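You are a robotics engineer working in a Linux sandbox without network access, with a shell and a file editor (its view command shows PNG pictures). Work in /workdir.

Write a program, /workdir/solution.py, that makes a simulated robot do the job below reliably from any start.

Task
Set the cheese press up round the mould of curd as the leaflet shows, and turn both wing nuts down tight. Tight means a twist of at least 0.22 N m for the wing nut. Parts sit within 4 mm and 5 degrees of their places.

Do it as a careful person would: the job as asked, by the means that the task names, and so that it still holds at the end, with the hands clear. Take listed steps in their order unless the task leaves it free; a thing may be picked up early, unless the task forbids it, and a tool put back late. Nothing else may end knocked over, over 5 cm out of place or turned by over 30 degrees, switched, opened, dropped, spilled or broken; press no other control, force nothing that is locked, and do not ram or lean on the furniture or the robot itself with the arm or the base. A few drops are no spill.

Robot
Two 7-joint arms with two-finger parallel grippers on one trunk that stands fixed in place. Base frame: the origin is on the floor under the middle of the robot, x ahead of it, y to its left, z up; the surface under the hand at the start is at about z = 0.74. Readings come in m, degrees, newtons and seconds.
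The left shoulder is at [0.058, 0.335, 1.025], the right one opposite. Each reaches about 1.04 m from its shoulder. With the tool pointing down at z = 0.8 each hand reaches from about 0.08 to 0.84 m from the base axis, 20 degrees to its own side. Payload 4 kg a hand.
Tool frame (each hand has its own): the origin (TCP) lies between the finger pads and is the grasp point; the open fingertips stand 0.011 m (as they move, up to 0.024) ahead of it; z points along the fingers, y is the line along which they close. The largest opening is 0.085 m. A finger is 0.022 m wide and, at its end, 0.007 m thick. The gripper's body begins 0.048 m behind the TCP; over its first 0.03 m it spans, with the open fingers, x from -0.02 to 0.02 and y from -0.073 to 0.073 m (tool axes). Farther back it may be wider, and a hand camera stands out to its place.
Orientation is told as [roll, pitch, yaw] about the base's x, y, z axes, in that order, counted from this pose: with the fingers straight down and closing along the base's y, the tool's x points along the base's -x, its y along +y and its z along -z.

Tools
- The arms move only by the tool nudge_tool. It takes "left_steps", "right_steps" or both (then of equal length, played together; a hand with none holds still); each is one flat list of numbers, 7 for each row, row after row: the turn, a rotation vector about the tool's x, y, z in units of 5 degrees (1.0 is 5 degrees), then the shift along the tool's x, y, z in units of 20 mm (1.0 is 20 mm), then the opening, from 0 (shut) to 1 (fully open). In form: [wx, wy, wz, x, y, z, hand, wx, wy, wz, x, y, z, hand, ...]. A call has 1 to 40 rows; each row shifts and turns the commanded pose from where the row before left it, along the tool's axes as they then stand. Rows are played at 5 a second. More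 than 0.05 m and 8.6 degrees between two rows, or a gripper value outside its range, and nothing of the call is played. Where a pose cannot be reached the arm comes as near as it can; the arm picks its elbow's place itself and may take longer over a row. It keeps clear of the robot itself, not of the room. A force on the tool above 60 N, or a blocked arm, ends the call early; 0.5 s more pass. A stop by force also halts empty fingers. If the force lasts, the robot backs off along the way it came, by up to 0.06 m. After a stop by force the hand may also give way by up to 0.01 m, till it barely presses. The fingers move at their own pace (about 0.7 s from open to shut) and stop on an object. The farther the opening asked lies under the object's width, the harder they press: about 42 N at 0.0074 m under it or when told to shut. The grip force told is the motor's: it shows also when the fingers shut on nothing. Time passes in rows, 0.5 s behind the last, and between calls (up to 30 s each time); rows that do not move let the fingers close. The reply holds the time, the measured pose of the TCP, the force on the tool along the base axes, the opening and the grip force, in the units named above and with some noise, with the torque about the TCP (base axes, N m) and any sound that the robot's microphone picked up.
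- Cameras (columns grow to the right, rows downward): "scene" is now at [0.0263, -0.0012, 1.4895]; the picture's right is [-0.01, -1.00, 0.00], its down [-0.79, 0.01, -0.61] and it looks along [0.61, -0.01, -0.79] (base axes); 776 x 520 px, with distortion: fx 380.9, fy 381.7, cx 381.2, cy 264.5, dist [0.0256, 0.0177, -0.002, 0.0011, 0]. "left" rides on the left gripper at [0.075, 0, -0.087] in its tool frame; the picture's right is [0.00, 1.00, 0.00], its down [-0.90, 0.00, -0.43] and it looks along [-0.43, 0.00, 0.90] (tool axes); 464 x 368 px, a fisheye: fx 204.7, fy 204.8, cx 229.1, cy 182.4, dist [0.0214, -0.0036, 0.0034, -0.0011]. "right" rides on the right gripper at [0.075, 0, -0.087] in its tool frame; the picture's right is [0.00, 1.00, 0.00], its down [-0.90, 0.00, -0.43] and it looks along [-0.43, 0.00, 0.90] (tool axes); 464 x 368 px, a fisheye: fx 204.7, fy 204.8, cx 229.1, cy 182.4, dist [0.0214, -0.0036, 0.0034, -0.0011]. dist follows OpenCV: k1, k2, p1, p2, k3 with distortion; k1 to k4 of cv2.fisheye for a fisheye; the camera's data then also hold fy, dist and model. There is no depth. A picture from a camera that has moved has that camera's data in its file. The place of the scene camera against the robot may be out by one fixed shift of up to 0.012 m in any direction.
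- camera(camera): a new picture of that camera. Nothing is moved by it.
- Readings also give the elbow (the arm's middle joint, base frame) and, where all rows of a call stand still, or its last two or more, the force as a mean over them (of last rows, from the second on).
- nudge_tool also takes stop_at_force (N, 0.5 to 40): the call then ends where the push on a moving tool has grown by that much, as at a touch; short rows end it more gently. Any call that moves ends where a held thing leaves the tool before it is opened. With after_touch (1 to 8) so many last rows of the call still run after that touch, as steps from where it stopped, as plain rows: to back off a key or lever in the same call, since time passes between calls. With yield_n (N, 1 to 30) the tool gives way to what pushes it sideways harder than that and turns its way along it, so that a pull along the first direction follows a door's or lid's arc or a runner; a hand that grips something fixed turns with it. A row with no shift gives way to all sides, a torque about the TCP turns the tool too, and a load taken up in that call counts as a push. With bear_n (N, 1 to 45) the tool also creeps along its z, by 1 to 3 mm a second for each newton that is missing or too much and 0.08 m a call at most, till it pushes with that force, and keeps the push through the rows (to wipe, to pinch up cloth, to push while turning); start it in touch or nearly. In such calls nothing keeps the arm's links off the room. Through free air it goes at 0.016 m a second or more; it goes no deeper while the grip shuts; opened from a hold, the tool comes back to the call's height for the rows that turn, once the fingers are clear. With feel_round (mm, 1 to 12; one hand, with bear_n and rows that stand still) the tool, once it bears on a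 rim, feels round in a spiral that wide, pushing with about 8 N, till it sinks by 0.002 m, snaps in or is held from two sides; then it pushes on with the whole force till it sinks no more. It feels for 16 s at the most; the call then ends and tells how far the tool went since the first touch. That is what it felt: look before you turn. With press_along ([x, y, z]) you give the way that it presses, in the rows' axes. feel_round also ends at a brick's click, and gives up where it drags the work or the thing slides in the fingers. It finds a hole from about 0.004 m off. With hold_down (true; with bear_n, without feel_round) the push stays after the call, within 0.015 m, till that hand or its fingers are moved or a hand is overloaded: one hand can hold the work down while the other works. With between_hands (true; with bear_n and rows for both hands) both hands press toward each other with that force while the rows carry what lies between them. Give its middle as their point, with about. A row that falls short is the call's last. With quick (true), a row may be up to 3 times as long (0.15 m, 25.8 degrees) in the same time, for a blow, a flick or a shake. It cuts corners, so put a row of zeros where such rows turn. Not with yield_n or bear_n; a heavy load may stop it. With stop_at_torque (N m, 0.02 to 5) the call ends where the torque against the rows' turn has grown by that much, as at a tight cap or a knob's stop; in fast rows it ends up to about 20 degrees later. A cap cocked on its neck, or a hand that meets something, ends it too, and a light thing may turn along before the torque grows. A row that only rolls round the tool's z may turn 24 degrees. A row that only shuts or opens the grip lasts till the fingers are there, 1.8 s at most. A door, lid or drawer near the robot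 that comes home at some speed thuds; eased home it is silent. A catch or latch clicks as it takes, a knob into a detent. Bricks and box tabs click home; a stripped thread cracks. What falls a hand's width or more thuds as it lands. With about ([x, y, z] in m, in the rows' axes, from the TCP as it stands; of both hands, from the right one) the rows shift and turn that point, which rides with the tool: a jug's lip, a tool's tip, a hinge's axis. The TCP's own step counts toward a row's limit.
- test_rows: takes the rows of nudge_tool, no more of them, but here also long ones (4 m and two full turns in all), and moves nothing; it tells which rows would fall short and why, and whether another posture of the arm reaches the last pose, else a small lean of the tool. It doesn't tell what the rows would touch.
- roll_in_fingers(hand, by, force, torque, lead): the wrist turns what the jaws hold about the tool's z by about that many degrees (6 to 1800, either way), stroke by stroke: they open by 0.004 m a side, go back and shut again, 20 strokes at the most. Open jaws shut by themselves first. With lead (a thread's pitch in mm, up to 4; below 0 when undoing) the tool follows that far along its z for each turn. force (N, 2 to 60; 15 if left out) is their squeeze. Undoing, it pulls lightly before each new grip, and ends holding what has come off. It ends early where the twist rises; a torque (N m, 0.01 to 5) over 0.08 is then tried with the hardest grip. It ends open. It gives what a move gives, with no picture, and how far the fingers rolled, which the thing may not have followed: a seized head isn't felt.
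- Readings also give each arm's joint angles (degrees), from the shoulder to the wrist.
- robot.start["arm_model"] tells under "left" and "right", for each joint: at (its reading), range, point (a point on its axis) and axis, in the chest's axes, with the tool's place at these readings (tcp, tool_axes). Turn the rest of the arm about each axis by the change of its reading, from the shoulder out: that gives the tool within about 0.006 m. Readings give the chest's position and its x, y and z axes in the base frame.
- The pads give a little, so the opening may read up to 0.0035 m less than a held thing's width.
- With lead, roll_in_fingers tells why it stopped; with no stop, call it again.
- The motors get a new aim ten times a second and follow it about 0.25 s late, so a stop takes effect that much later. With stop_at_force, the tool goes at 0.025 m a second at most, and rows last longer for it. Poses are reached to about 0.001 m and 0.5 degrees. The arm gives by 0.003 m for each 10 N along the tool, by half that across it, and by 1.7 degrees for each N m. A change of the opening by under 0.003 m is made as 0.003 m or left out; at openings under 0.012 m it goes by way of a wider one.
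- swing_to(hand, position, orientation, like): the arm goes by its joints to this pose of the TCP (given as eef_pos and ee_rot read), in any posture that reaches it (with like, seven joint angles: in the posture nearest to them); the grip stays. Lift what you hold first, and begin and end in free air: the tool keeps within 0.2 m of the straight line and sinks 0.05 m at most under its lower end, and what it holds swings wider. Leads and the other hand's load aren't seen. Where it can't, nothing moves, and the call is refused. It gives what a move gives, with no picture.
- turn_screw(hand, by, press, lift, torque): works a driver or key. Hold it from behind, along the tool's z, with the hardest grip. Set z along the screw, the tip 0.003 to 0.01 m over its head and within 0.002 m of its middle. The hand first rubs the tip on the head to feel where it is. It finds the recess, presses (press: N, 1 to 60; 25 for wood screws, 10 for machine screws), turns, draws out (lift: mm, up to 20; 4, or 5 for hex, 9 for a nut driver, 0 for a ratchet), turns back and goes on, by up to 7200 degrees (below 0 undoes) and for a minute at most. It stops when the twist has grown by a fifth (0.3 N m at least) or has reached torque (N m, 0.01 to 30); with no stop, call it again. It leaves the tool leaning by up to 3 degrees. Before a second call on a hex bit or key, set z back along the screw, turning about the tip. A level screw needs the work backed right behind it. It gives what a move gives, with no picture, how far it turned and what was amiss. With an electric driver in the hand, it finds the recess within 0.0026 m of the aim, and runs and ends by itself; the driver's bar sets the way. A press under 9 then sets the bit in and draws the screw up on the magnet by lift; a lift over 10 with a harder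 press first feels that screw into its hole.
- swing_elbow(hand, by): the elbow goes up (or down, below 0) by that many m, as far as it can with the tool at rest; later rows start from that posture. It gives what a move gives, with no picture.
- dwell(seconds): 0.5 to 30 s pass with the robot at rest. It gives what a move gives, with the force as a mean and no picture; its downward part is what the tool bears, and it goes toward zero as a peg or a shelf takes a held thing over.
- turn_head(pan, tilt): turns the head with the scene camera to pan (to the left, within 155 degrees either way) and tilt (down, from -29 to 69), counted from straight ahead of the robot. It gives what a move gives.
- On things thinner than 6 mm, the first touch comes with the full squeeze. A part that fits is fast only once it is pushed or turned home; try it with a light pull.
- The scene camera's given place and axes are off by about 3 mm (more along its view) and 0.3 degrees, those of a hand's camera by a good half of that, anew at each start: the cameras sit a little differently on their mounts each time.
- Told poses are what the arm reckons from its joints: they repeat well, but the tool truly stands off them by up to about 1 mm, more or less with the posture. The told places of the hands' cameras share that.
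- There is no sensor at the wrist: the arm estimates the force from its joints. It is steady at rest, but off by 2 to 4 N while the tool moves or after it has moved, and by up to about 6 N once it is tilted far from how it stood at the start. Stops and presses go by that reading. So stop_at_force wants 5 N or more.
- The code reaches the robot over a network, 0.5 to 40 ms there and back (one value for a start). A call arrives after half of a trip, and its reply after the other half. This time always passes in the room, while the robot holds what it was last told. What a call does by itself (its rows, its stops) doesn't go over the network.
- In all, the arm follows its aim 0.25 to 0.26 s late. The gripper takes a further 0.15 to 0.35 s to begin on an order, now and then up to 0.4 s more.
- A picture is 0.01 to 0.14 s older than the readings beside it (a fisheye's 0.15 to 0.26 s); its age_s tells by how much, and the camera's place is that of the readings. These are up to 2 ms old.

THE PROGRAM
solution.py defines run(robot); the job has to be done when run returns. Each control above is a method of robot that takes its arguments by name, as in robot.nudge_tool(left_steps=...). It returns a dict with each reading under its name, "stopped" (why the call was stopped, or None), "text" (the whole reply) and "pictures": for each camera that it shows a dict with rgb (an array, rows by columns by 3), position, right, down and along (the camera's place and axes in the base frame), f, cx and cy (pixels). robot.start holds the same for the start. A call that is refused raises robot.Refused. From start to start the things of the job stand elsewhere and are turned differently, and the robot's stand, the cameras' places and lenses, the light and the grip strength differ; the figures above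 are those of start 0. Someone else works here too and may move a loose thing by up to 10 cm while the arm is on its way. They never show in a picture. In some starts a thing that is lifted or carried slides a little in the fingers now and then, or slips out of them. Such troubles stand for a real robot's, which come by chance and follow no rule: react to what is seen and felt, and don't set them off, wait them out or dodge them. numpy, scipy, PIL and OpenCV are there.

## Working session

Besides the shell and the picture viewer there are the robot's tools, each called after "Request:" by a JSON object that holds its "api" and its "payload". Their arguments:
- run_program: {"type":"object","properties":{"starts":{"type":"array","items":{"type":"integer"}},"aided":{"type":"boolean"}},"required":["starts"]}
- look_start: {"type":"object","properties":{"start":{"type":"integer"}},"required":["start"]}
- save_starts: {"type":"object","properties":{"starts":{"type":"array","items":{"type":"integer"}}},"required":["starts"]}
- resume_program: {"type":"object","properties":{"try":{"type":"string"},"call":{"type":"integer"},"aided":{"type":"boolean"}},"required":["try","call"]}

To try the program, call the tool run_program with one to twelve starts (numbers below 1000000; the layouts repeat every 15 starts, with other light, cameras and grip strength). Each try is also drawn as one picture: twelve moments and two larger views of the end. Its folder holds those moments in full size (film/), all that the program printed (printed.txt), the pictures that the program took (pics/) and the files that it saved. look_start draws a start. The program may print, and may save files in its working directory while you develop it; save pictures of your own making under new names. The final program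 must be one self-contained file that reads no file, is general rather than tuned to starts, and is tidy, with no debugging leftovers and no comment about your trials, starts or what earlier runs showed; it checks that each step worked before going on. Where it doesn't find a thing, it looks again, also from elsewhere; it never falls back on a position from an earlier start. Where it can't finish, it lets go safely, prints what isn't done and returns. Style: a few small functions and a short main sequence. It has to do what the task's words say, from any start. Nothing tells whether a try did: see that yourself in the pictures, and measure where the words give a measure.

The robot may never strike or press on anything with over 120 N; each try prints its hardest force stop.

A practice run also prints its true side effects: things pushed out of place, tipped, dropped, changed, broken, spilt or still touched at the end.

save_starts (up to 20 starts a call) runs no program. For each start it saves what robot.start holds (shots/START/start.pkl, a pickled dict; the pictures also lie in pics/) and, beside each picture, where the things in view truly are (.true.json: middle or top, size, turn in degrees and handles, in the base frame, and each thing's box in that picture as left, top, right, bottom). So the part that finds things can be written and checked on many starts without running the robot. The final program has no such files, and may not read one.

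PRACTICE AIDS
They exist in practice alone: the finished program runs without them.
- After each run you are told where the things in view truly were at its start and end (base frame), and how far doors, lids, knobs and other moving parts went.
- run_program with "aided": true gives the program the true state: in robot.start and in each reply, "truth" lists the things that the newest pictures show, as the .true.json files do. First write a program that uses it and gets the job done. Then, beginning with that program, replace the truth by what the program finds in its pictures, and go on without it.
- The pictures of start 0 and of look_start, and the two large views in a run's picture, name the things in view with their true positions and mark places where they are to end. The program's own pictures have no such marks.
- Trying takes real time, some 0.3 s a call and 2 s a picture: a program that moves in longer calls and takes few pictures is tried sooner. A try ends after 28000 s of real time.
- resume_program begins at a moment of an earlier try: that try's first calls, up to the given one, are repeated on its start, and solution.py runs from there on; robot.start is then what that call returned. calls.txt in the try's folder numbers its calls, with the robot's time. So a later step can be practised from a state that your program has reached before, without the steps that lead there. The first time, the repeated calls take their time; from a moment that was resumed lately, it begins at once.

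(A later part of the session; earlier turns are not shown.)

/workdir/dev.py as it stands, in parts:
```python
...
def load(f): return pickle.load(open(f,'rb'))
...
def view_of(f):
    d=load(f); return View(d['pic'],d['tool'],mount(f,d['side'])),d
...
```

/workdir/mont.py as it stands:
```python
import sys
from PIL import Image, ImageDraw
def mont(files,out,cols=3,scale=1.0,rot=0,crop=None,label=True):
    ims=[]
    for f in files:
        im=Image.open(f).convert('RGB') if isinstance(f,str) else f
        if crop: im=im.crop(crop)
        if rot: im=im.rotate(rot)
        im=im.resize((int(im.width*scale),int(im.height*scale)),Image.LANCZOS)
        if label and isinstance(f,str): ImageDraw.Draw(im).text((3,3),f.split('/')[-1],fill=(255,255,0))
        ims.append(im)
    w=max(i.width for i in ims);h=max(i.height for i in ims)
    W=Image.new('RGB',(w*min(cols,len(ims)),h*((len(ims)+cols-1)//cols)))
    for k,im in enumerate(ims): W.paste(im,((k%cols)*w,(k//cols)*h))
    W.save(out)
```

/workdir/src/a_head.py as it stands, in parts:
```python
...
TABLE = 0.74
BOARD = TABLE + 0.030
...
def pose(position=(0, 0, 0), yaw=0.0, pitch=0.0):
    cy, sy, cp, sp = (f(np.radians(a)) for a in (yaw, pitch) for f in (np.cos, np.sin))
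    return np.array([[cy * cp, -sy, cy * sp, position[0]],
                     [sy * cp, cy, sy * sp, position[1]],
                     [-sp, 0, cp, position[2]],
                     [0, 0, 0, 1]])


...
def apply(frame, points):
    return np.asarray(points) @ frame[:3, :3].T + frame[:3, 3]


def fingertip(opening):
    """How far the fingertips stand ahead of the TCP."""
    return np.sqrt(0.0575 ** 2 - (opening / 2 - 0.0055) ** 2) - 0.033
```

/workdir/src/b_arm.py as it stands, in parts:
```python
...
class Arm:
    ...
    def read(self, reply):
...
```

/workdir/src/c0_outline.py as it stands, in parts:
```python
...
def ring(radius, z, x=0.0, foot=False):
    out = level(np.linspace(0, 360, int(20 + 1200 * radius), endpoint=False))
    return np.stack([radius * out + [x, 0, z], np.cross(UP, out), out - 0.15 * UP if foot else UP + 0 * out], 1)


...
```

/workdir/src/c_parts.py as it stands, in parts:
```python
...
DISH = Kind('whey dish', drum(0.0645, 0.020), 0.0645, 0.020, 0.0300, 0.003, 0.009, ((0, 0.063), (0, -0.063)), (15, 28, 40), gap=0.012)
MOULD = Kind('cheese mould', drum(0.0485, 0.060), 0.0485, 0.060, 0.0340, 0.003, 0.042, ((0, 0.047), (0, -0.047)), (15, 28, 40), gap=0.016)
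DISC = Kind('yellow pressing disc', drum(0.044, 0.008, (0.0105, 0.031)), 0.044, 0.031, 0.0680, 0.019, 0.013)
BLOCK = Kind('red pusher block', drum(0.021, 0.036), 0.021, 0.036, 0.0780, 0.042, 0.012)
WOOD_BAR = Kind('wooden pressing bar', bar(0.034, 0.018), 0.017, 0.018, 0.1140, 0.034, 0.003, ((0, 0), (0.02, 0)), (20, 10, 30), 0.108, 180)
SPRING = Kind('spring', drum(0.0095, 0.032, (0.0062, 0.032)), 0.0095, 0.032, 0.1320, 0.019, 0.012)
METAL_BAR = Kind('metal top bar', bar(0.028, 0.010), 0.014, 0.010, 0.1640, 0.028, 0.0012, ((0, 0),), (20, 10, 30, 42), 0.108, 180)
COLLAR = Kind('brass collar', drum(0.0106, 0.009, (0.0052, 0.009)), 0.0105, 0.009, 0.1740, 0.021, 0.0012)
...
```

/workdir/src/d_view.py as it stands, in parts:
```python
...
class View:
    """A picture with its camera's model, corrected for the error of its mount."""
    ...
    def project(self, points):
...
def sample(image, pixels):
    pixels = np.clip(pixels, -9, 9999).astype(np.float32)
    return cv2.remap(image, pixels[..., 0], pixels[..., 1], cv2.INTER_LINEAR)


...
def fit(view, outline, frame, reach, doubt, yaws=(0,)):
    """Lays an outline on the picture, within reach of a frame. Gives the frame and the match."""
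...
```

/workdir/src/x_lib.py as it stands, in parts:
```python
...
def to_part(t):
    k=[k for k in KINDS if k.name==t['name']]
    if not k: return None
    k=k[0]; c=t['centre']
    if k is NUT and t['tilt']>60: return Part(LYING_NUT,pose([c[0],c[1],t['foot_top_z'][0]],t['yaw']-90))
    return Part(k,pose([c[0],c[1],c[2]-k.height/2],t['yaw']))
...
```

Request:
{"api": "run_program", "payload": {"starts": [15,16,17,18,19,20,21,22,23,24,25,26], "aided": true}}

```text
start 15: the program ran to its end; ended at 28 s after 17 calls; force stops 0; side effects: none; picture: runs/015_start15/film.png
truly, at the start (base frame, m): whey dish middle [0.64, 0.204, 0.75], turned 88.0 degrees; cheese mould middle [0.749, -0.221, 0.77], turned -160.0 degrees; yellow pressing disc middle [0.461, 0.346, 0.755], turned -84.0 degrees; red pusher block middle [0.783, -0.086, 0.758], turned 134.0 degrees; wooden pressing bar middle [0.432, 0.169, 0.749], turned -89.0 degrees; metal top bar middle [0.478, -0.106, 0.745], turned -92.0 degrees; spring middle [0.747, 0.24, 0.756], turned 60.0 degrees; brass collar middle [0.636, 0.324, 0.744], turned -44.0 degrees; spring middle [0.768, -0.434, 0.756], turned 33.0 degrees; brass collar middle [0.544, -0.189, 0.744], turned -26.0 degrees; wing nut middle [0.733, 0.324, 0.748], turned -125.0 degrees; wing nut middle [0.586, -0.414, 0.748], turned 43.0 degrees; cheese press base middle [0.61, 0.0, 0.838], turned -90.0 degrees
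truly, at the end (base frame, m): whey dish middle [0.64, 0.204, 0.75], turned 88.0 degrees; cheese mould middle [0.749, -0.221, 0.77], turned -160.0 degrees; yellow pressing disc middle [0.461, 0.346, 0.755], turned -84.0 degrees; red pusher block middle [0.783, -0.086, 0.758], turned 134.0 degrees; wooden pressing bar middle [0.432, 0.169, 0.749], turned -89.0 degrees; metal top bar middle [0.478, -0.106, 0.745], turned -92.0 degrees; spring middle [0.747, 0.24, 0.756], turned 60.0 degrees; brass collar middle [0.636, 0.324, 0.744], turned -44.0 degrees; spring middle [0.768, -0.434, 0.756], turned 33.0 degrees; brass collar middle [0.544, -0.189, 0.744], turned -26.0 degrees; wing nut middle [0.733, 0.324, 0.748], turned -125.0 degrees; wing nut middle [0.586, -0.414, 0.748], turned 43.0 degrees; cheese press base middle [0.61, 0.0, 0.838], turned -90.0 degrees; leaflet middle [0.901, 0.289, 0.873], turned -86.0 degrees
over left t 24.6 p [0.5197 0.2299 1.0495] err [-0.3 -0.1 -0.5] F [-2.6 -1.3 -2.8] M [ 0.1  -0.13  0.08] w 0.0851 j [ 77.  12.  73. 106. -13.  46.   0.] 
over right t 28.4 p [ 0.5197 -0.2297  1.0497] err [-0.3  0.3 -0.3] F [-0.5  0.9 -0.1] M [-0.1  -0.1   0.08] w 0.0851 j [ 76.  12.  72. 106. -12.  46.  -0.]

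start 16: the program ran to its end; ended at 30 s after 20 calls; force stops 0; side effects: none; picture: runs/015_start16/film.png
truly, at the start (base frame, m): whey dish middle [0.681, 0.247, 0.75], turned -96.0 degrees; cheese mould middle [0.536, -0.422, 0.77], turned 97.0 degrees; yellow pressing disc middle [0.534, 0.212, 0.755], turned -87.0 degrees; red pusher block middle [0.475, 0.107, 0.758], turned 143.0 degrees; wooden pressing bar middle [0.417, 0.268, 0.749], turned 101.0 degrees; metal top bar middle [0.576, -0.25, 0.745], turned 31.0 degrees; spring middle [0.583, 0.342, 0.756], turned 96.0 degrees; brass collar middle [0.729, 0.368, 0.744], turned 63.0 degrees; spring middle [0.852, -0.248, 0.756], turned 172.0 degrees; brass collar middle [0.713, -0.176, 0.744], turned -139.0 degrees; wing nut middle [0.662, 0.353, 0.748], turned 155.0 degrees; wing nut middle [0.64, -0.435, 0.748], turned -61.0 degrees; cheese press base middle [0.61, 0.0, 0.838], turned -90.0 degrees
truly, at the end (base frame, m): whey dish middle [0.681, 0.247, 0.75], turned -96.0 degrees; cheese mould middle [0.536, -0.422, 0.77], turned 97.0 degrees; yellow pressing disc middle [0.534, 0.212, 0.755], turned -87.0 degrees; red pusher block middle [0.475, 0.107, 0.758], turned 143.0 degrees; wooden pressing bar middle [0.417, 0.268, 0.749], turned 101.0 degrees; metal top bar middle [0.576, -0.25, 0.745], turned 31.0 degrees; spring middle [0.583, 0.342, 0.756], turned 96.0 degrees; brass collar middle [0.729, 0.368, 0.744], turned 63.0 degrees; spring middle [0.852, -0.248, 0.756], turned 172.0 degrees; brass collar middle [0.713, -0.176, 0.744], turned -139.0 degrees; wing nut middle [0.662, 0.353, 0.748], turned 155.0 degrees; wing nut middle [0.64, -0.435, 0.748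], turned -61.0 degrees; cheese press base middle [0.61, 0.0, 0.838], turned -90.0 degrees
over left t 26.4 p [0.5197 0.2299 1.0496] err [-0.3 -0.1 -0.4] F [ 0.6  2.  -0.5] M [-0.37 -0.07 -0.12] w 0.0851 j [ 76.  12.  72. 106. -13.  46.  -0.] 
over right t 30.2 p [ 0.5203 -0.2298  1.0503] err [0.3 0.2 0.3] F [-0.3  1.   0.4] M [-0.25 -0.11  0.03] w 0.0851 j [ 77.  13.  74. 105. -13.  46.   0.]

start 17: the program ran to its end; ended at 30 s after 17 calls; force stops 0; side effects: none; picture: runs/015_start17/film.png
truly, at the start (base frame, m): whey dish middle [0.661, 0.174, 0.75], turned 79.0 degrees; cheese mould middle [0.812, -0.476, 0.77], turned -138.0 degrees; yellow pressing disc middle [0.516, 0.145, 0.755], turned -86.0 degrees; red pusher block middle [0.614, -0.226, 0.758], turned -48.0 degrees; wooden pressing bar middle [0.421, 0.143, 0.749], turned -84.0 degrees; metal top bar middle [0.444, -0.121, 0.745], turned -90.0 degrees; spring middle [0.681, 0.332, 0.756], turned 10.0 degrees; brass collar middle [0.437, 0.352, 0.744], turned 36.0 degrees; spring middle [0.58, -0.386, 0.756], turned 158.0 degrees; brass collar middle [0.554, -0.251, 0.744], turned 175.0 degrees; wing nut middle [0.792, 0.191, 0.748], turned -33.0 degrees; wing nut middle [0.618, -0.52, 0.748], turned 176.0 degrees; cheese press base middle [0.61, -0.05, 0.838], turned -90.0 degrees
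truly, at the end (base frame, m): whey dish middle [0.661, 0.174, 0.75], turned 79.0 degrees; cheese mould middle [0.812, -0.476, 0.77], turned -138.0 degrees; yellow pressing disc middle [0.516, 0.145, 0.755], turned -86.0 degrees; red pusher block middle [0.614, -0.226, 0.758], turned -48.0 degrees; wooden pressing bar middle [0.421, 0.143, 0.749], turned -84.0 degrees; metal top bar middle [0.444, -0.121, 0.745], turned -90.0 degrees; spring middle [0.681, 0.332, 0.756], turned 10.0 degrees; brass collar middle [0.437, 0.352, 0.744], turned 36.0 degrees; spring middle [0.58, -0.386, 0.756], turned 158.0 degrees; brass collar middle [0.554, -0.251, 0.744], turned 175.0 degrees; wing nut middle [0.792, 0.191, 0.748], turned -33.0 degrees; wing nut middle [0.618, -0.52, 0.748], turned 176.0 degrees; cheese press base middle [0.61, -0.05, 0.838], turned -90.0 degrees
over left t 26.2 p [0.52   0.1797 1.0503] err [ 0.  -0.3  0.3] F [-0.9  0.5 -1. ] M [-0.14 -0.12  0.18] w 0.0853 j [ 57.  10.  39. 102.   3.  46. -21.] 
over right t 30.0 p [ 0.5197 -0.2802  1.0501] err [-0.3 -0.2  0.1] F [-1.   2.3  2.1] M [-0.2  -0.17 -0.07] w 0.0853 j [ 73.  11.  76. 107. -15.  46.   9.]

start 18: the program ran to its end; ended at 27 s after 17 calls; force stops 0; side effects: none; picture: runs/015_start18/film.png
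truly, at the start (base frame, m): whey dish middle [0.684, 0.205, 0.75], turned -100.0 degrees; cheese mould middle [0.691, -0.277, 0.77], turned 119.0 degrees; yellow pressing disc middle [0.521, 0.328, 0.755], turned 79.0 degrees; red pusher block middle [0.811, -0.303, 0.758], turned -19.0 degrees; wooden pressing bar middle [0.416, 0.238, 0.749], turned -103.0 degrees; metal top bar middle [0.438, -0.277, 0.745], turned 79.0 degrees; spring middle [0.54, 0.245, 0.756], turned -116.0 degrees; brass collar middle [0.705, 0.354, 0.744], turned -4.0 degrees; spring middle [0.41, 0.002, 0.756], turned 118.0 degrees; brass collar middle [0.547, -0.179, 0.744], turned 79.0 degrees; wing nut middle [0.623, 0.416, 0.748], turned 96.0 degrees; wing nut middle [0.838, -0.042, 0.748], turned 41.0 degrees; cheese press base middle [0.61, 0.0, 0.838], turned -90.0 degrees
truly, at the end (base frame, m): whey dish middle [0.684, 0.205, 0.75], turned -100.0 degrees; cheese mould middle [0.691, -0.277, 0.77], turned 119.0 degrees; yellow pressing disc middle [0.521, 0.328, 0.755], turned 79.0 degrees; red pusher block middle [0.811, -0.303, 0.758], turned -19.0 degrees; wooden pressing bar middle [0.416, 0.238, 0.749], turned -103.0 degrees; metal top bar middle [0.438, -0.277, 0.745], turned 79.0 degrees; spring middle [0.54, 0.245, 0.756], turned -116.0 degrees; brass collar middle [0.705, 0.354, 0.744], turned -4.0 degrees; spring middle [0.41, 0.002, 0.756], turned 118.0 degrees; brass collar middle [0.547, -0.179, 0.744], turned 79.0 degrees; wing nut middle [0.623, 0.416, 0.748], turned 96.0 degrees; wing nut middle [0.838, -0.042, 0.748], turned 41.0 degrees; cheese press base middle [0.61, 0.0, 0.838], turned -90.0 degrees
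over left t 23.6 p [0.5197 0.23   1.0502] err [-0.3  0.   0.2] F [-0.7  0.5  0.5] M [-0.18 -0.18 -0.2 ] w 0.0851 j [ 76.  12.  73. 106. -13.  46.   0.] 
over right t 27.3 p [ 0.5197 -0.23    1.0502] err [-0.3  0.   0.2] F [-0.1  0.7  0.3] M [-0.07  0.   -0.11] w 0.0851 j [ 77.  13.  73. 106. -13.  46.  -0.]

start 19: the program ran to its end; ended at 30 s after 19 calls; force stops 0; side effects: none; picture: runs/015_start19/film.png
truly, at the start (base frame, m): whey dish middle [0.717, 0.172, 0.75], turned -134.0 degrees; cheese mould middle [0.813, -0.143, 0.77], turned -16.0 degrees; yellow pressing disc middle [0.524, 0.345, 0.755], turned -173.0 degrees; red pusher block middle [0.839, -0.329, 0.758], turned 8.0 degrees; wooden pressing bar middle [0.464, 0.041, 0.749], turned -81.0 degrees; metal top bar middle [0.557, -0.294, 0.745], turned 99.0 degrees; spring middle [0.66, 0.368, 0.756], turned 19.0 degrees; brass collar middle [0.56, 0.134, 0.744], turned 118.0 degrees; spring middle [0.628, -0.237, 0.756], turned -133.0 degrees; brass collar middle [0.64, -0.321, 0.744], turned 34.0 degrees; wing nut middle [0.728, 0.305, 0.748], turned 178.0 degrees; wing nut middle [0.74, -0.251, 0.748], turned -105.0 degrees; cheese press base middle [0.61, -0.05, 0.838], turned -90.0 degrees
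truly, at the end (base frame, m): whey dish middle [0.717, 0.172, 0.75], turned -134.0 degrees; cheese mould middle [0.813, -0.143, 0.77], turned -16.0 degrees; yellow pressing disc middle [0.524, 0.345, 0.755], turned -173.0 degrees; red pusher block middle [0.839, -0.329, 0.758], turned 8.0 degrees; wooden pressing bar middle [0.464, 0.041, 0.749], turned -81.0 degrees; metal top bar middle [0.557, -0.294, 0.745], turned 99.0 degrees; spring middle [0.66, 0.368, 0.756], turned 19.0 degrees; brass collar middle [0.56, 0.134, 0.744], turned 118.0 degrees; spring middle [0.628, -0.237, 0.756], turned -133.0 degrees; brass collar middle [0.64, -0.321, 0.744], turned 34.0 degrees; wing nut middle [0.728, 0.305, 0.748], turned 178.0 degrees; wing nut middle [0.74, -0.251, 0.748], turned -105.0 degrees; cheese press base middle [0.61, -0.05, 0.838], turned -90.0 degrees
over left t 26.7 p [0.52   0.1803 1.0504] err [0.  0.3 0.4] F [-1.   0.  -0.9] M [-0.04 -0.11  0.1 ] w 0.0851 j [ 57.  10.  39. 102.   3.  46. -22.] 
over right t 30.4 p [ 0.5202 -0.2806  1.0496] err [ 0.2 -0.6 -0.4] F [ 0.6 -1.1 -0.1] M [0.02 0.01 0.1 ] w 0.0851 j [ 73.  11.  76. 107. -15.  46.   9.]

start 20: the program ran to its end; ended at 37 s after 21 calls; force stops 0; side effects: none; picture: runs/015_start20/film.png
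truly, at the start (base frame, m): whey dish middle [0.773, 0.215, 0.75], turned -82.0 degrees; cheese mould middle [0.78, -0.393, 0.77], turned 16.0 degrees; yellow pressing disc middle [0.627, 0.149, 0.755], turned -81.0 degrees; red pusher block middle [0.638, -0.278, 0.758], turned 158.0 degrees; wooden pressing bar middle [0.514, 0.222, 0.749], turned 87.0 degrees; metal top bar middle [0.544, -0.342, 0.745], turned 108.0 degrees; spring middle [0.639, 0.311, 0.756], turned -144.0 degrees; brass collar middle [0.634, 0.254, 0.744], turned 64.0 degrees; spring middle [0.761, -0.3, 0.756], turned 29.0 degrees; brass collar middle [0.606, -0.492, 0.744], turned -48.0 degrees; wing nut middle [0.845, 0.02, 0.748], turned -70.0 degrees; wing nut middle [0.645, -0.379, 0.748], turned 79.0 degrees; cheese press base middle [0.71, -0.05, 0.838], turned -90.0 degrees
truly, at the end (base frame, m): whey dish middle [0.773, 0.215, 0.75], turned -82.0 degrees; cheese mould middle [0.78, -0.393, 0.77], turned 16.0 degrees; yellow pressing disc middle [0.627, 0.149, 0.755], turned -81.0 degrees; red pusher block middle [0.638, -0.278, 0.758], turned 158.0 degrees; wooden pressing bar middle [0.514, 0.222, 0.749], turned 87.0 degrees; metal top bar middle [0.544, -0.342, 0.745], turned 108.0 degrees; spring middle [0.639, 0.311, 0.756], turned -144.0 degrees; brass collar middle [0.634, 0.254, 0.744], turned 64.0 degrees; spring middle [0.761, -0.3, 0.756], turned 29.0 degrees; brass collar middle [0.606, -0.492, 0.744], turned -48.0 degrees; wing nut middle [0.845, 0.02, 0.748], turned -70.0 degrees; wing nut middle [0.645, -0.379, 0.748], turned 79.0 degrees; cheese press base middle [0.71, -0.05, 0.838], turned -90.0 degrees
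over left t 29.6 p [0.6202 0.18   1.05  ] err [0.2 0.  0. ] F [-0.2  0.2 -1.5] M [-0.12 -0.03  0.15] w 0.0853 j [ 19.  21.   0.  85.  10.  50. -24.] 
over right t 37.0 p [ 0.6199 -0.2799  1.0499] err [-0.1  0.1 -0.1] F [-0.3 -0.6 -1.2] M [ 0.13 -0.13  0.01] w 0.0853 j [ 6. 18.  0. 89.  3. 48. -8.]

start 21: the program ran to its end; ended at 53 s after 27 calls; force stops 0; side effects: none; picture: runs/015_start21/film.png
truly, at the start (base frame, m): whey dish middle [0.645, 0.167, 0.75], turned -179.0 degrees; cheese mould middle [0.492, -0.27, 0.77], turned -47.0 degrees; yellow pressing disc middle [0.399, 0.239, 0.755], turned -40.0 degrees; red pusher block middle [0.781, -0.289, 0.758], turned 132.0 degrees; wooden pressing bar middle [0.348, 0.031, 0.749], turned 116.0 degrees; metal top bar middle [0.348, -0.281, 0.745], turned -68.0 degrees; spring middle [0.548, 0.259, 0.756], turned -52.0 degrees; brass collar middle [0.484, 0.128, 0.744], turned -63.0 degrees; spring middle [0.602, -0.304, 0.756], turned 1.0 degrees; brass collar middle [0.694, -0.145, 0.744], turned -152.0 degrees; wing nut middle [0.504, 0.384, 0.748], turned -146.0 degrees; wing nut middle [0.477, -0.412, 0.748], turned 110.0 degrees; cheese press base middle [0.51, -0.05, 0.838], turned -90.0 degrees
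truly, at the end (base frame, m): whey dish middle [0.645, 0.167, 0.75], turned -179.0 degrees; cheese mould middle [0.492, -0.27, 0.77], turned -47.0 degrees; yellow pressing disc middle [0.399, 0.239, 0.755], turned -40.0 degrees; red pusher block middle [0.781, -0.289, 0.758], turned 132.0 degrees; wooden pressing bar middle [0.348, 0.031, 0.749], turned 116.0 degrees; metal top bar middle [0.348, -0.281, 0.745], turned -68.0 degrees; spring middle [0.548, 0.259, 0.756], turned -52.0 degrees; brass collar middle [0.484, 0.128, 0.744], turned -63.0 degrees; spring middle [0.602, -0.304, 0.756], turned 1.0 degrees; brass collar middle [0.694, -0.145, 0.744], turned -152.0 degrees; wing nut middle [0.504, 0.384, 0.748], turned -146.0 degrees; wing nut middle [0.477, -0.412, 0.748], turned 110.0 degrees; cheese press base middle [0.51, -0.05, 0.838], turned -90.0 degrees
over left t 37.6 p [0.4199 0.1797 1.0499] err [-0.1 -0.3 -0.1] F [-1.1  2.2  1.3] M [-0.26 -0.06 -0.11] w 0.0852 j [-54.  13. -98. 112.  36.  55. -60.] 
over right t 52.9 p [ 0.4199 -0.2802  1.0502] err [-0.1 -0.2  0.2] F [-1.2 -1.5  0.6] M [ 0.27 -0.06  0.19] w 0.0852 j [ 72. -16.  47. 120.  28.  50. -38.]

start 22: the program ran to its end; ended at 37 s after 19 calls; force stops 0; side effects: none; picture: runs/015_start22/film.png
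truly, at the start (base frame, m): whey dish middle [0.647, 0.118, 0.75], turned 155.0 degrees; cheese mould middle [0.784, -0.281, 0.77], turned 103.0 degrees; yellow pressing disc middle [0.413, 0.187, 0.755], turned -5.0 degrees; red pusher block middle [0.428, -0.285, 0.758], turned 73.0 degrees; wooden pressing bar middle [0.399, 0.007, 0.749], turned -100.0 degrees; metal top bar middle [0.632, -0.509, 0.745], turned -169.0 degrees; spring middle [0.679, -0.077, 0.756], turned 94.0 degrees; brass collar middle [0.54, 0.32, 0.744], turned 66.0 degrees; spring middle [0.773, -0.175, 0.756], turned -14.0 degrees; brass collar middle [0.609, -0.274, 0.744], turned 78.0 degrees; wing nut middle [0.729, 0.242, 0.748], turned -39.0 degrees; wing nut middle [0.568, -0.36, 0.748], turned -107.0 degrees; cheese press base middle [0.56, -0.1, 0.838], turned -90.0 degrees; leaflet middle [0.881, 0.109, 0.873], turned -94.0 degrees
truly, at the end (base frame, m): whey dish middle [0.647, 0.118, 0.75], turned 155.0 degrees; cheese mould middle [0.784, -0.281, 0.77], turned 103.0 degrees; yellow pressing disc middle [0.413, 0.187, 0.755], turned -5.0 degrees; red pusher block middle [0.428, -0.285, 0.758], turned 73.0 degrees; wooden pressing bar middle [0.399, 0.007, 0.749], turned -100.0 degrees; metal top bar middle [0.632, -0.509, 0.745], turned -169.0 degrees; spring middle [0.679, -0.077, 0.756], turned 94.0 degrees; brass collar middle [0.54, 0.32, 0.744], turned 66.0 degrees; spring middle [0.773, -0.175, 0.756], turned -14.0 degrees; brass collar middle [0.609, -0.274, 0.744], turned 78.0 degrees; wing nut middle [0.729, 0.242, 0.748], turned -39.0 degrees; wing nut middle [0.568, -0.36, 0.748], turned -107.0 degrees; cheese press base middle [0.56, -0.1, 0.838], turned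 -90.0 degrees
over left t 32.8 p [0.4701 0.1302 1.0501] err [0.1 0.2 0.1] F [-0.5 -0.7 -0.9] M [-0.09  0.12  0.08] w 0.0853 j [-17.  16. -65. 103.  39.  58. -63.] 
over right t 36.7 p [ 0.4697 -0.33    1.0498] err [-0.3  0.  -0.2] F [-1.6 -1.6 -1.3] M [-0.04 -0.23  0.15] w 0.0853 j [ 96.  14. 114. 115. -27.  49.  30.]

start 23: the program ran to its end; ended at 39 s after 22 calls; force stops 0; side effects: none; picture: runs/015_start23/film.png
truly, at the start (base frame, m): whey dish middle [0.637, 0.15, 0.75], turned -1.0 degrees; cheese mould middle [0.746, -0.195, 0.77], turned -2.0 degrees; yellow pressing disc middle [0.477, 0.149, 0.755], turned -40.0 degrees; red pusher block middle [0.495, -0.309, 0.758], turned 8.0 degrees; wooden pressing bar middle [0.364, 0.114, 0.749], turned -89.0 degrees; metal top bar middle [0.357, -0.224, 0.745], turned 90.0 degrees; spring middle [0.542, 0.245, 0.756], turned 175.0 degrees; brass collar middle [0.681, 0.269, 0.744], turned 23.0 degrees; spring middle [0.417, -0.308, 0.756], turned -98.0 degrees; brass collar middle [0.658, -0.421, 0.744], turned -70.0 degrees; wing nut middle [0.527, 0.335, 0.748], turned 108.0 degrees; wing nut middle [0.824, -0.419, 0.748], turned -138.0 degrees; cheese press base middle [0.56, -0.1, 0.838], turned -90.0 degrees
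truly, at the end (base frame, m): whey dish middle [0.637, 0.15, 0.75], turned -1.0 degrees; cheese mould middle [0.746, -0.195, 0.77], turned -2.0 degrees; yellow pressing disc middle [0.477, 0.149, 0.755], turned -40.0 degrees; red pusher block middle [0.495, -0.309, 0.758], turned 8.0 degrees; wooden pressing bar middle [0.364, 0.114, 0.749], turned -89.0 degrees; metal top bar middle [0.357, -0.224, 0.745], turned 90.0 degrees; spring middle [0.542, 0.245, 0.756], turned 175.0 degrees; brass collar middle [0.681, 0.269, 0.744], turned 23.0 degrees; spring middle [0.417, -0.308, 0.756], turned -98.0 degrees; brass collar middle [0.658, -0.421, 0.744], turned -70.0 degrees; wing nut middle [0.527, 0.335, 0.748], turned 108.0 degrees; wing nut middle [0.824, -0.419, 0.748], turned -138.0 degrees; cheese press base middle [0.56, -0.1, 0.838], turned -90.0 degrees
over left t 34.8 p [0.4701 0.1295 1.0499] err [ 0.1 -0.5 -0.1] F [-0.9  1.2 -0.5] M [-0.14 -0.07 -0.2 ] w 0.0851 j [-16.  16. -65. 102.  39.  58. -63.] 
over right t 38.8 p [ 0.4695 -0.3295  1.0503] err [-0.5  0.5  0.3] F [-1.8 -0.6  0.5] M [ 0.19 -0.29  0.1 ] w 0.0851 j [ 97.  14. 114. 115. -26.  49.  28.]

start 24: the program ran to its end; ended at 30 s after 15 calls; force stops 0; side effects: none; picture: runs/015_start24/film.png
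truly, at the start (base frame, m): whey dish middle [0.789, 0.318, 0.75], turned -157.0 degrees; cheese mould middle [0.869, -0.1, 0.77], turned -138.0 degrees; yellow pressing disc middle [0.575, 0.411, 0.755], turned 14.0 degrees; red pusher block middle [0.494, 0.018, 0.758], turned 60.0 degrees; wooden pressing bar middle [0.484, 0.211, 0.749], turned 107.0 degrees; metal top bar middle [0.571, -0.148, 0.745], turned -86.0 degrees; spring middle [0.715, 0.472, 0.756], turned -118.0 degrees; brass collar middle [0.654, 0.283, 0.744], turned -66.0 degrees; spring middle [0.606, -0.301, 0.756], turned 127.0 degrees; brass collar middle [0.722, -0.093, 0.744], turned 78.0 degrees; wing nut middle [0.467, 0.518, 0.748], turned -59.0 degrees; wing nut middle [0.726, -0.25, 0.748], turned -99.0 degrees; cheese press base middle [0.66, 0.1, 0.838], turned -90.0 degrees
truly, at the end (base frame, m): whey dish middle [0.789, 0.318, 0.75], turned -157.0 degrees; cheese mould middle [0.869, -0.1, 0.77], turned -138.0 degrees; yellow pressing disc middle [0.575, 0.411, 0.755], turned 14.0 degrees; red pusher block middle [0.494, 0.018, 0.758], turned 60.0 degrees; wooden pressing bar middle [0.484, 0.211, 0.749], turned 107.0 degrees; metal top bar middle [0.571, -0.148, 0.745], turned -86.0 degrees; spring middle [0.715, 0.472, 0.756], turned -118.0 degrees; brass collar middle [0.654, 0.283, 0.744], turned -66.0 degrees; spring middle [0.606, -0.301, 0.756], turned 127.0 degrees; brass collar middle [0.722, -0.093, 0.744], turned 78.0 degrees; wing nut middle [0.467, 0.518, 0.748], turned -59.0 degrees; wing nut middle [0.726, -0.25, 0.748], turned -99.0 degrees; cheese press base middle [0.66, 0.1, 0.838], turned -90.0 degrees
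over left t 22.4 p [0.5697 0.3305 1.05  ] err [-0.3  0.5  0. ] F [ 1.5  0.8 -2.3] M [-0.3   0.14  0.17] w 0.0852 j [ 28.  12.  35. 100. -13.  46.  12.] 
over right t 29.7 p [ 0.5701 -0.13    1.0501] err [0.1 0.  0.1] F [-0.5  1.  -0.8] M [-0.18  0.1  -0.26] w 0.0852 j [ 28.  18.   0.  90.  15.  51. -35.]

start 25: the program ran to its end; ended at 30 s after 19 calls; force stops 0; side effects: none; picture: runs/015_start25/film.png
truly, at the start (base frame, m): whey dish middle [0.73, 0.401, 0.75], turned -92.0 degrees; cheese mould middle [0.455, -0.418, 0.77], turned -152.0 degrees; yellow pressing disc middle [0.632, 0.145, 0.755], turned -86.0 degrees; red pusher block middle [0.656, -0.396, 0.758], turned -98.0 degrees; wooden pressing bar middle [0.596, 0.328, 0.749], turned -72.0 degrees; metal top bar middle [0.452, -0.146, 0.745], turned -107.0 degrees; spring middle [0.826, 0.09, 0.756], turned -166.0 degrees; brass collar middle [0.812, -0.049, 0.744], turned 104.0 degrees; spring middle [0.631, -0.311, 0.756], turned -119.0 degrees; brass collar middle [0.724, -0.288, 0.744], turned 120.0 degrees; wing nut middle [0.508, 0.291, 0.748], turned 123.0 degrees; wing nut middle [0.631, -0.227, 0.748], turned 10.0 degrees; cheese press base middle [0.61, -0.05, 0.838], turned -90.0 degrees
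truly, at the end (base frame, m): whey dish middle [0.73, 0.401, 0.75], turned -92.0 degrees; cheese mould middle [0.455, -0.418, 0.77], turned -152.0 degrees; yellow pressing disc middle [0.632, 0.145, 0.755], turned -86.0 degrees; red pusher block middle [0.656, -0.396, 0.758], turned -98.0 degrees; wooden pressing bar middle [0.596, 0.328, 0.749], turned -72.0 degrees; metal top bar middle [0.452, -0.146, 0.745], turned -107.0 degrees; spring middle [0.826, 0.09, 0.756], turned -166.0 degrees; brass collar middle [0.812, -0.049, 0.744], turned 104.0 degrees; spring middle [0.631, -0.311, 0.756], turned -119.0 degrees; brass collar middle [0.724, -0.288, 0.744], turned 120.0 degrees; wing nut middle [0.508, 0.291, 0.748], turned 123.0 degrees; wing nut middle [0.631, -0.227, 0.748], turned 10.0 degrees; cheese press base middle [0.61, -0.05, 0.838], turned -90.0 degrees
over left t 26.5 p [0.5202 0.1798 1.0499] err [ 0.2 -0.2 -0.1] F [ 1.4  1.4 -2.2] M [ 0.01  0.03 -0.02] w 0.0851 j [ 58.  10.  40. 102.   2.  47. -21.] 
over right t 30.4 p [ 0.5198 -0.2797  1.0505] err [-0.2  0.3  0.5] F [-1.  -0.7  0.6] M [ 0.24 -0.22  0.05] w 0.0851 j [ 73.  10.  76. 107. -15.  46.   9.]

start 26: the program ran to its end; ended at 55 s after 28 calls; force stops 0; side effects: none; picture: runs/015_start26/film.png
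truly, at the start (base frame, m): whey dish middle [0.625, 0.237, 0.75], turned -95.0 degrees; cheese mould middle [0.663, -0.197, 0.77], turned -76.0 degrees; yellow pressing disc middle [0.471, 0.185, 0.755], turned -103.0 degrees; red pusher block middle [0.429, -0.068, 0.758], turned -133.0 degrees; wooden pressing bar middle [0.355, 0.145, 0.749], turned -86.0 degrees; metal top bar middle [0.432, -0.225, 0.745], turned 85.0 degrees; spring middle [0.35, 0.337, 0.756], turned 87.0 degrees; brass collar middle [0.65, 0.436, 0.744], turned -137.0 degrees; spring middle [0.685, -0.036, 0.756], turned 79.0 degrees; brass collar middle [0.513, -0.381, 0.744], turned -62.0 degrees; wing nut middle [0.468, 0.342, 0.748], turned -139.0 degrees; wing nut middle [0.553, -0.279, 0.748], turned 18.0 degrees; cheese press base middle [0.56, 0.0, 0.838], turned -90.0 degrees; leaflet middle [0.836, 0.4, 0.873], turned -90.0 degrees
truly, at the end (base frame, m): whey dish middle [0.625, 0.237, 0.75], turned -95.0 degrees; cheese mould middle [0.663, -0.197, 0.77], turned -76.0 degrees; yellow pressing disc middle [0.471, 0.185, 0.755], turned -103.0 degrees; red pusher block middle [0.429, -0.068, 0.758], turned -133.0 degrees; wooden pressing bar middle [0.355, 0.145, 0.749], turned -86.0 degrees; metal top bar middle [0.432, -0.225, 0.745], turned 85.0 degrees; spring middle [0.35, 0.337, 0.756], turned 87.0 degrees; brass collar middle [0.65, 0.436, 0.744], turned -137.0 degrees; spring middle [0.685, -0.036, 0.756], turned 79.0 degrees; brass collar middle [0.513, -0.381, 0.744], turned -62.0 degrees; wing nut middle [0.468, 0.342, 0.748], turned -139.0 degrees; wing nut middle [0.553, -0.279, 0.748], turned 18.0 degrees; cheese press base middle [0.56, 0.0, 0.838], turned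 -90.0 degrees
over left t 38.7 p [0.4698 0.2302 1.05  ] err [-0.2  0.2  0. ] F [ 1.1  0.  -1.3] M [-0.04  0.29 -0.16] w 0.0853 j [-54.  14. -86. 109.  34.  51. -46.] 
over right t 55.0 p [ 0.4696 -0.2299  1.0497] err [-0.4  0.1 -0.3] F [-3.8  3.2  0.1] M [-0.45 -0.37 -0.23] w 0.0853 j [-54.  14. -86. 109.  33.  52. -46.]
```

```bash
cd /workdir; cat > t7.py <<'E'
exec(open('dev.py').read())
import sys
CELL=0.002
GRID=np.stack([*np.meshgrid(np.arange(0.2,1.25,CELL),np.arange(-0.85,0.85,CELL),indexing='ij')],-1); GRID=np.dstack([GRID,np.full(GRID.shape[:2],TABLE+0.008)])
ims=[]
for s in map(int,sys.argv[1:]):
    for f in sorted(glob.glob(f'runs/015_start{s}/v*.pkl')):
        d=load(f); v=View(d['pic']) if 'scene' in f else view_of(f)[0]
        m=sample(v.rgb,v.project(GRID))
        ims.append(Image.fromarray(m.astype('uint8')[::-1,::-1]).resize((680,420)))
mont(ims,'pics/a.png',3)
E
python3 t7.py 17 20 22 26
```

```text
(no output)
```

View /workdir/pics/a.png

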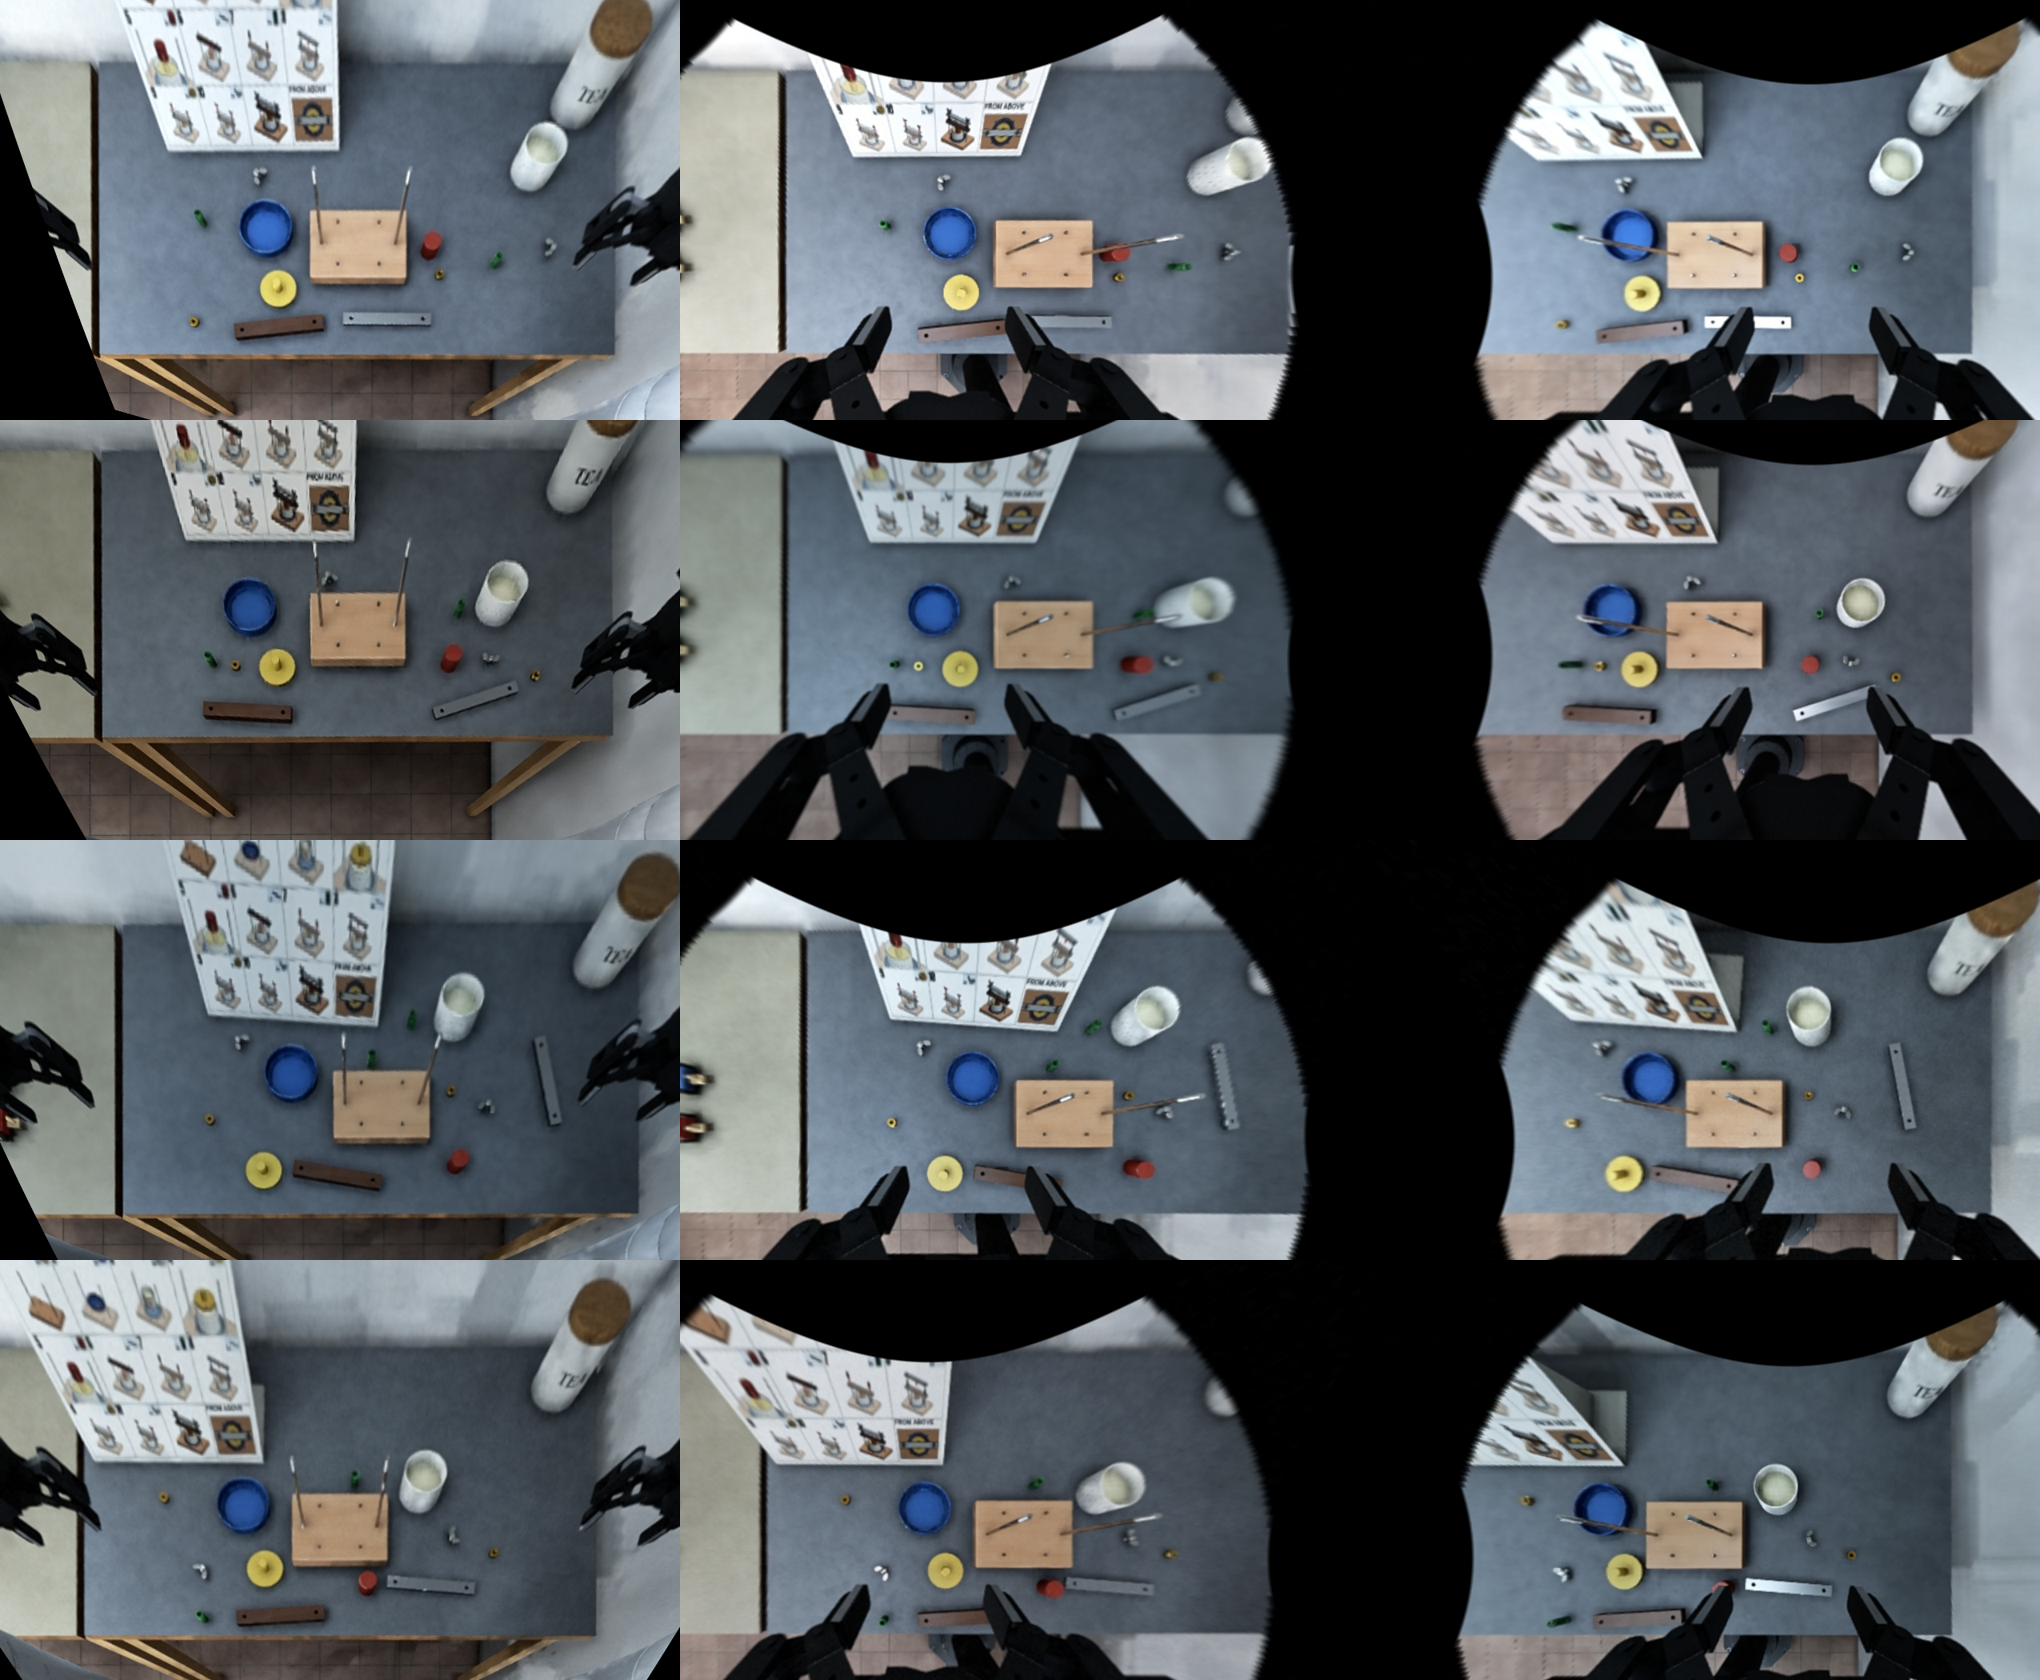

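```bash
cd /workdir; cat > t8.py <<'E'
exec(open('dev.py').read())
from collections import defaultdict
G=np.mgrid[0.45:0.8:0.01,-0.4:0.4:0.01].transpose(1,2,0); G=np.dstack([G,np.full(G.shape[:2],TABLE)])
S=defaultdict(list)
def tint(c,ref):
    l=np.log((c+6)/(ref+6)); return np.stack([l[...,0]-l[...,1],l[...,1]-l[...,2],l.mean(-1)],-1)
for s in range(15,27):
    fs=sorted(glob.glob(f'runs/015_start{s}/v*.pkl')); T=sum([load(f)['truth'] for f in fs],[])
    for f in fs:
        d=load(f); v=View(d['pic']) if 'scene' in f else view_of(f)[0]
        m=sample(v.rgb,v.project(G)).reshape(-1,3); m=m[m.sum(1)>60]; ref=np.median(m,0)
        cam='scene' if 'scene' in f else 'hand'
        S['table ref',cam].append(np.r_[tint(ref,np.ones(3)*100)[:2],ref.mean()])
        S['table sd',cam].append(np.median(abs(tint(m,ref)),0)*1.48)
        for t in d['truth']:
            p=to_part(t)
            if t['name']=='cheese press base': pts=apply(pose([*t['centre'][:2],BOARD],t['yaw']),[[.06,.0,0],[-.06,0,0],[0,-.05,0],[0,.05,0]]); n='board'
            elif p:
                n=p.kind.name; p.frame[2,3]=TABLE; r,z={DISH:(.03,.004),MOULD:(.02,.045),DISC:(.03,.008),BLOCK:(.01,.036),WOOD_BAR:(.008,.018),METAL_BAR:(.006,.01),SPRING:(.0075,.03),COLLAR:(.0075,.009)}.get(p.kind,(.006,.012))
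                fr,mm=fit(v,p.kind.outline,p.frame,0.006,[.003,.003,0,0,0,0]); pts=apply(fr,ring(r,z)[:,0])
            else: continue
            if cam=='hand' and v.project(pts)[:,1].max()>205: continue
            S[n,cam].append(np.median(tint(sample(v.rgb,v.project(pts)[None])[0],ref),0))
for k in sorted(S):
    X=np.array(S[k]); print(k,len(X),*[np.percentile(X[:,i],[0,10,50,90,100]).round(2) for i in range(3)])
E
python3 t8.py
```

```text
('board', 'hand') 24 [0.23 0.24 0.26 0.29 0.31] [0.25 0.27 0.3  0.33 0.35] [0.34 0.39 0.44 0.46 0.47]
('brass collar', 'hand') 46 [0.12 0.17 0.23 0.28 0.3 ] [0.32 0.4  0.57 0.67 0.71] [-0.57 -0.3  -0.08  0.42  0.64]
('brass collar', 'scene') 24 [0.07 0.2  0.24 0.28 0.29] [0.18 0.41 0.55 0.68 0.72] [-1.   -0.8  -0.21  0.1   0.22]
('cheese mould', 'hand') 22 [0.05 0.06 0.08 0.08 0.09] [0.18 0.18 0.21 0.23 0.24] [0.4  0.43 0.59 0.66 0.68]
('cheese mould', 'scene') 12 [0.06 0.06 0.08 0.08 0.09] [0.15 0.18 0.22 0.23 0.26] [0.58 0.59 0.63 0.74 0.75]
('lying wing nut', 'hand') 46 [-0.01  0.01  0.04  0.07  0.21] [0.02 0.04 0.07 0.09 0.19] [-0.57 -0.29  0.05  0.34  0.73]
('lying wing nut', 'scene') 24 [-0.06 -0.03  0.03  0.05  0.06] [-0.04 -0.02  0.06  0.09  0.09] [-0.89 -0.72  0.    0.32  0.55]
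('metal top bar', 'hand') 8 [0.01 0.01 0.02 0.03 0.03] [0.   0.02 0.04 0.06 0.06] [0.07 0.15 0.26 0.47 0.53]
('metal top bar', 'scene') 12 [0.   0.02 0.03 0.03 0.04] [0.02 0.02 0.04 0.06 0.06] [0.07 0.11 0.16 0.26 0.37]
('red pusher block', 'hand') 16 [0.79 0.84 0.96 1.   1.03] [0.15 0.18 0.25 0.26 0.27] [-0.51 -0.46 -0.38 -0.29 -0.13]
('red pusher block', 'scene') 12 [0.95 0.95 1.   1.04 1.05] [0.23 0.23 0.26 0.28 0.29] [-0.5  -0.44 -0.35 -0.19 -0.18]
('spring', 'hand') 42 [-0.57 -0.43 -0.37 -0.24  0.03] [0.08 0.21 0.33 0.41 0.52] [-0.72 -0.68 -0.42 -0.21  0.24]
('spring', 'scene') 24 [-0.8  -0.58 -0.46 -0.34 -0.24] [0.26 0.31 0.4  0.53 0.6 ] [-1.08 -0.78 -0.5  -0.2   0.  ]
('table ref', 'hand') 24 [-0.18 -0.15 -0.09 -0.05 -0.01] [-0.15 -0.13 -0.08 -0.04  0.01] [ 67.38  79.38  93.77 114.92 136.27]
('table ref', 'scene') 12 [-0.22 -0.15 -0.1  -0.07 -0.05] [-0.16 -0.14 -0.09 -0.07 -0.06] [ 69.21  71.14  84.73  94.7  112.36]
('table sd', 'hand') 24 [0.01 0.02 0.03 0.04 0.05] [0.01 0.02 0.02 0.03 0.05] [0.15 0.18 0.23 0.27 0.28]
('table sd', 'scene') 12 [0.02 0.02 0.03 0.04 0.05] [0.01 0.01 0.02 0.03 0.04] [0.16 0.16 0.18 0.21 0.22]
('whey dish', 'hand') 24 [-0.56 -0.53 -0.5  -0.47 -0.46] [-0.5  -0.49 -0.47 -0.43 -0.4 ] [-0.16 -0.11 -0.08 -0.03  0.06]
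('whey dish', 'scene') 12 [-0.56 -0.55 -0.54 -0.5  -0.49] [-0.52 -0.51 -0.5  -0.47 -0.46] [-0.13 -0.12 -0.07 -0.04 -0.02]
('wooden pressing bar', 'hand') 2 [0.31 0.31 0.33 0.34 0.35] [0.18 0.18 0.2  0.22 0.23] [-0.31 -0.29 -0.22 -0.14 -0.12]
('wooden pressing bar', 'scene') 12 [0.36 0.38 0.4  0.42 0.43] [0.25 0.27 0.29 0.31 0.32] [-0.47 -0.46 -0.41 -0.36 -0.35]
('yellow pressing disc', 'hand') 10 [0.14 0.15 0.16 0.17 0.19] [0.57 0.6  0.64 0.72 0.76] [0.37 0.38 0.5  0.55 0.58]
('yellow pressing disc', 'scene') 12 [0.16 0.16 0.19 0.21 0.23] [0.74 0.75 0.82 0.87 0.89] [0.42 0.45 0.49 0.53 0.54]
```

```bash
cd /workdir; cat > t9.py <<'E'
exec(open('dev.py').read())
def hand_blocks(opening):
    y,z=opening/2,fingertip(opening)
    pad=[(x,y+dy,z+dz) for x in (-.012,.012) for dy,dz in ((0,0),(.008,0),(.014,-.012),(.016,-.04),(0,-.04))]
    link=[(x,*p) for x in (-.015,.015) for p in ((y+.002,z-.038),(y+.016,z-.032),(y+.03,z-.045),(.07,-.085),(.006,-.085))]
    body=[(x,yy,-.066) for x in (-.02,.018) for yy in (-.04,.04)]+[(.04,.05,-.09),(.04,-.05,-.09)]
    return [np.array(b)*[1,s,1] for b in (pad,link) for s in (1,-1)]+[np.array(body)]
ims=[]
for f in ['v002_cal','v008_pick_dish','v009_put_dish','v016_pick_disc','v021_put_block','v041_put_collar']:
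    v,d=view_of(f'runs/010_start1/{f}.pkl'); im=(255*(v.rgb/255)**.6).astype('uint8').copy()
    for b in hand_blocks(d['w']):
        cv2.polylines(im,[cv2.convexHull(np.int32(v.project(apply(d['tool'],b))))],True,(255,0,0))
    ims.append(Image.fromarray(im[150:]).resize((650,305)))
mont(ims,'pics/a.png',2)
E
python3 t9.py
```

```text
(no output)
```

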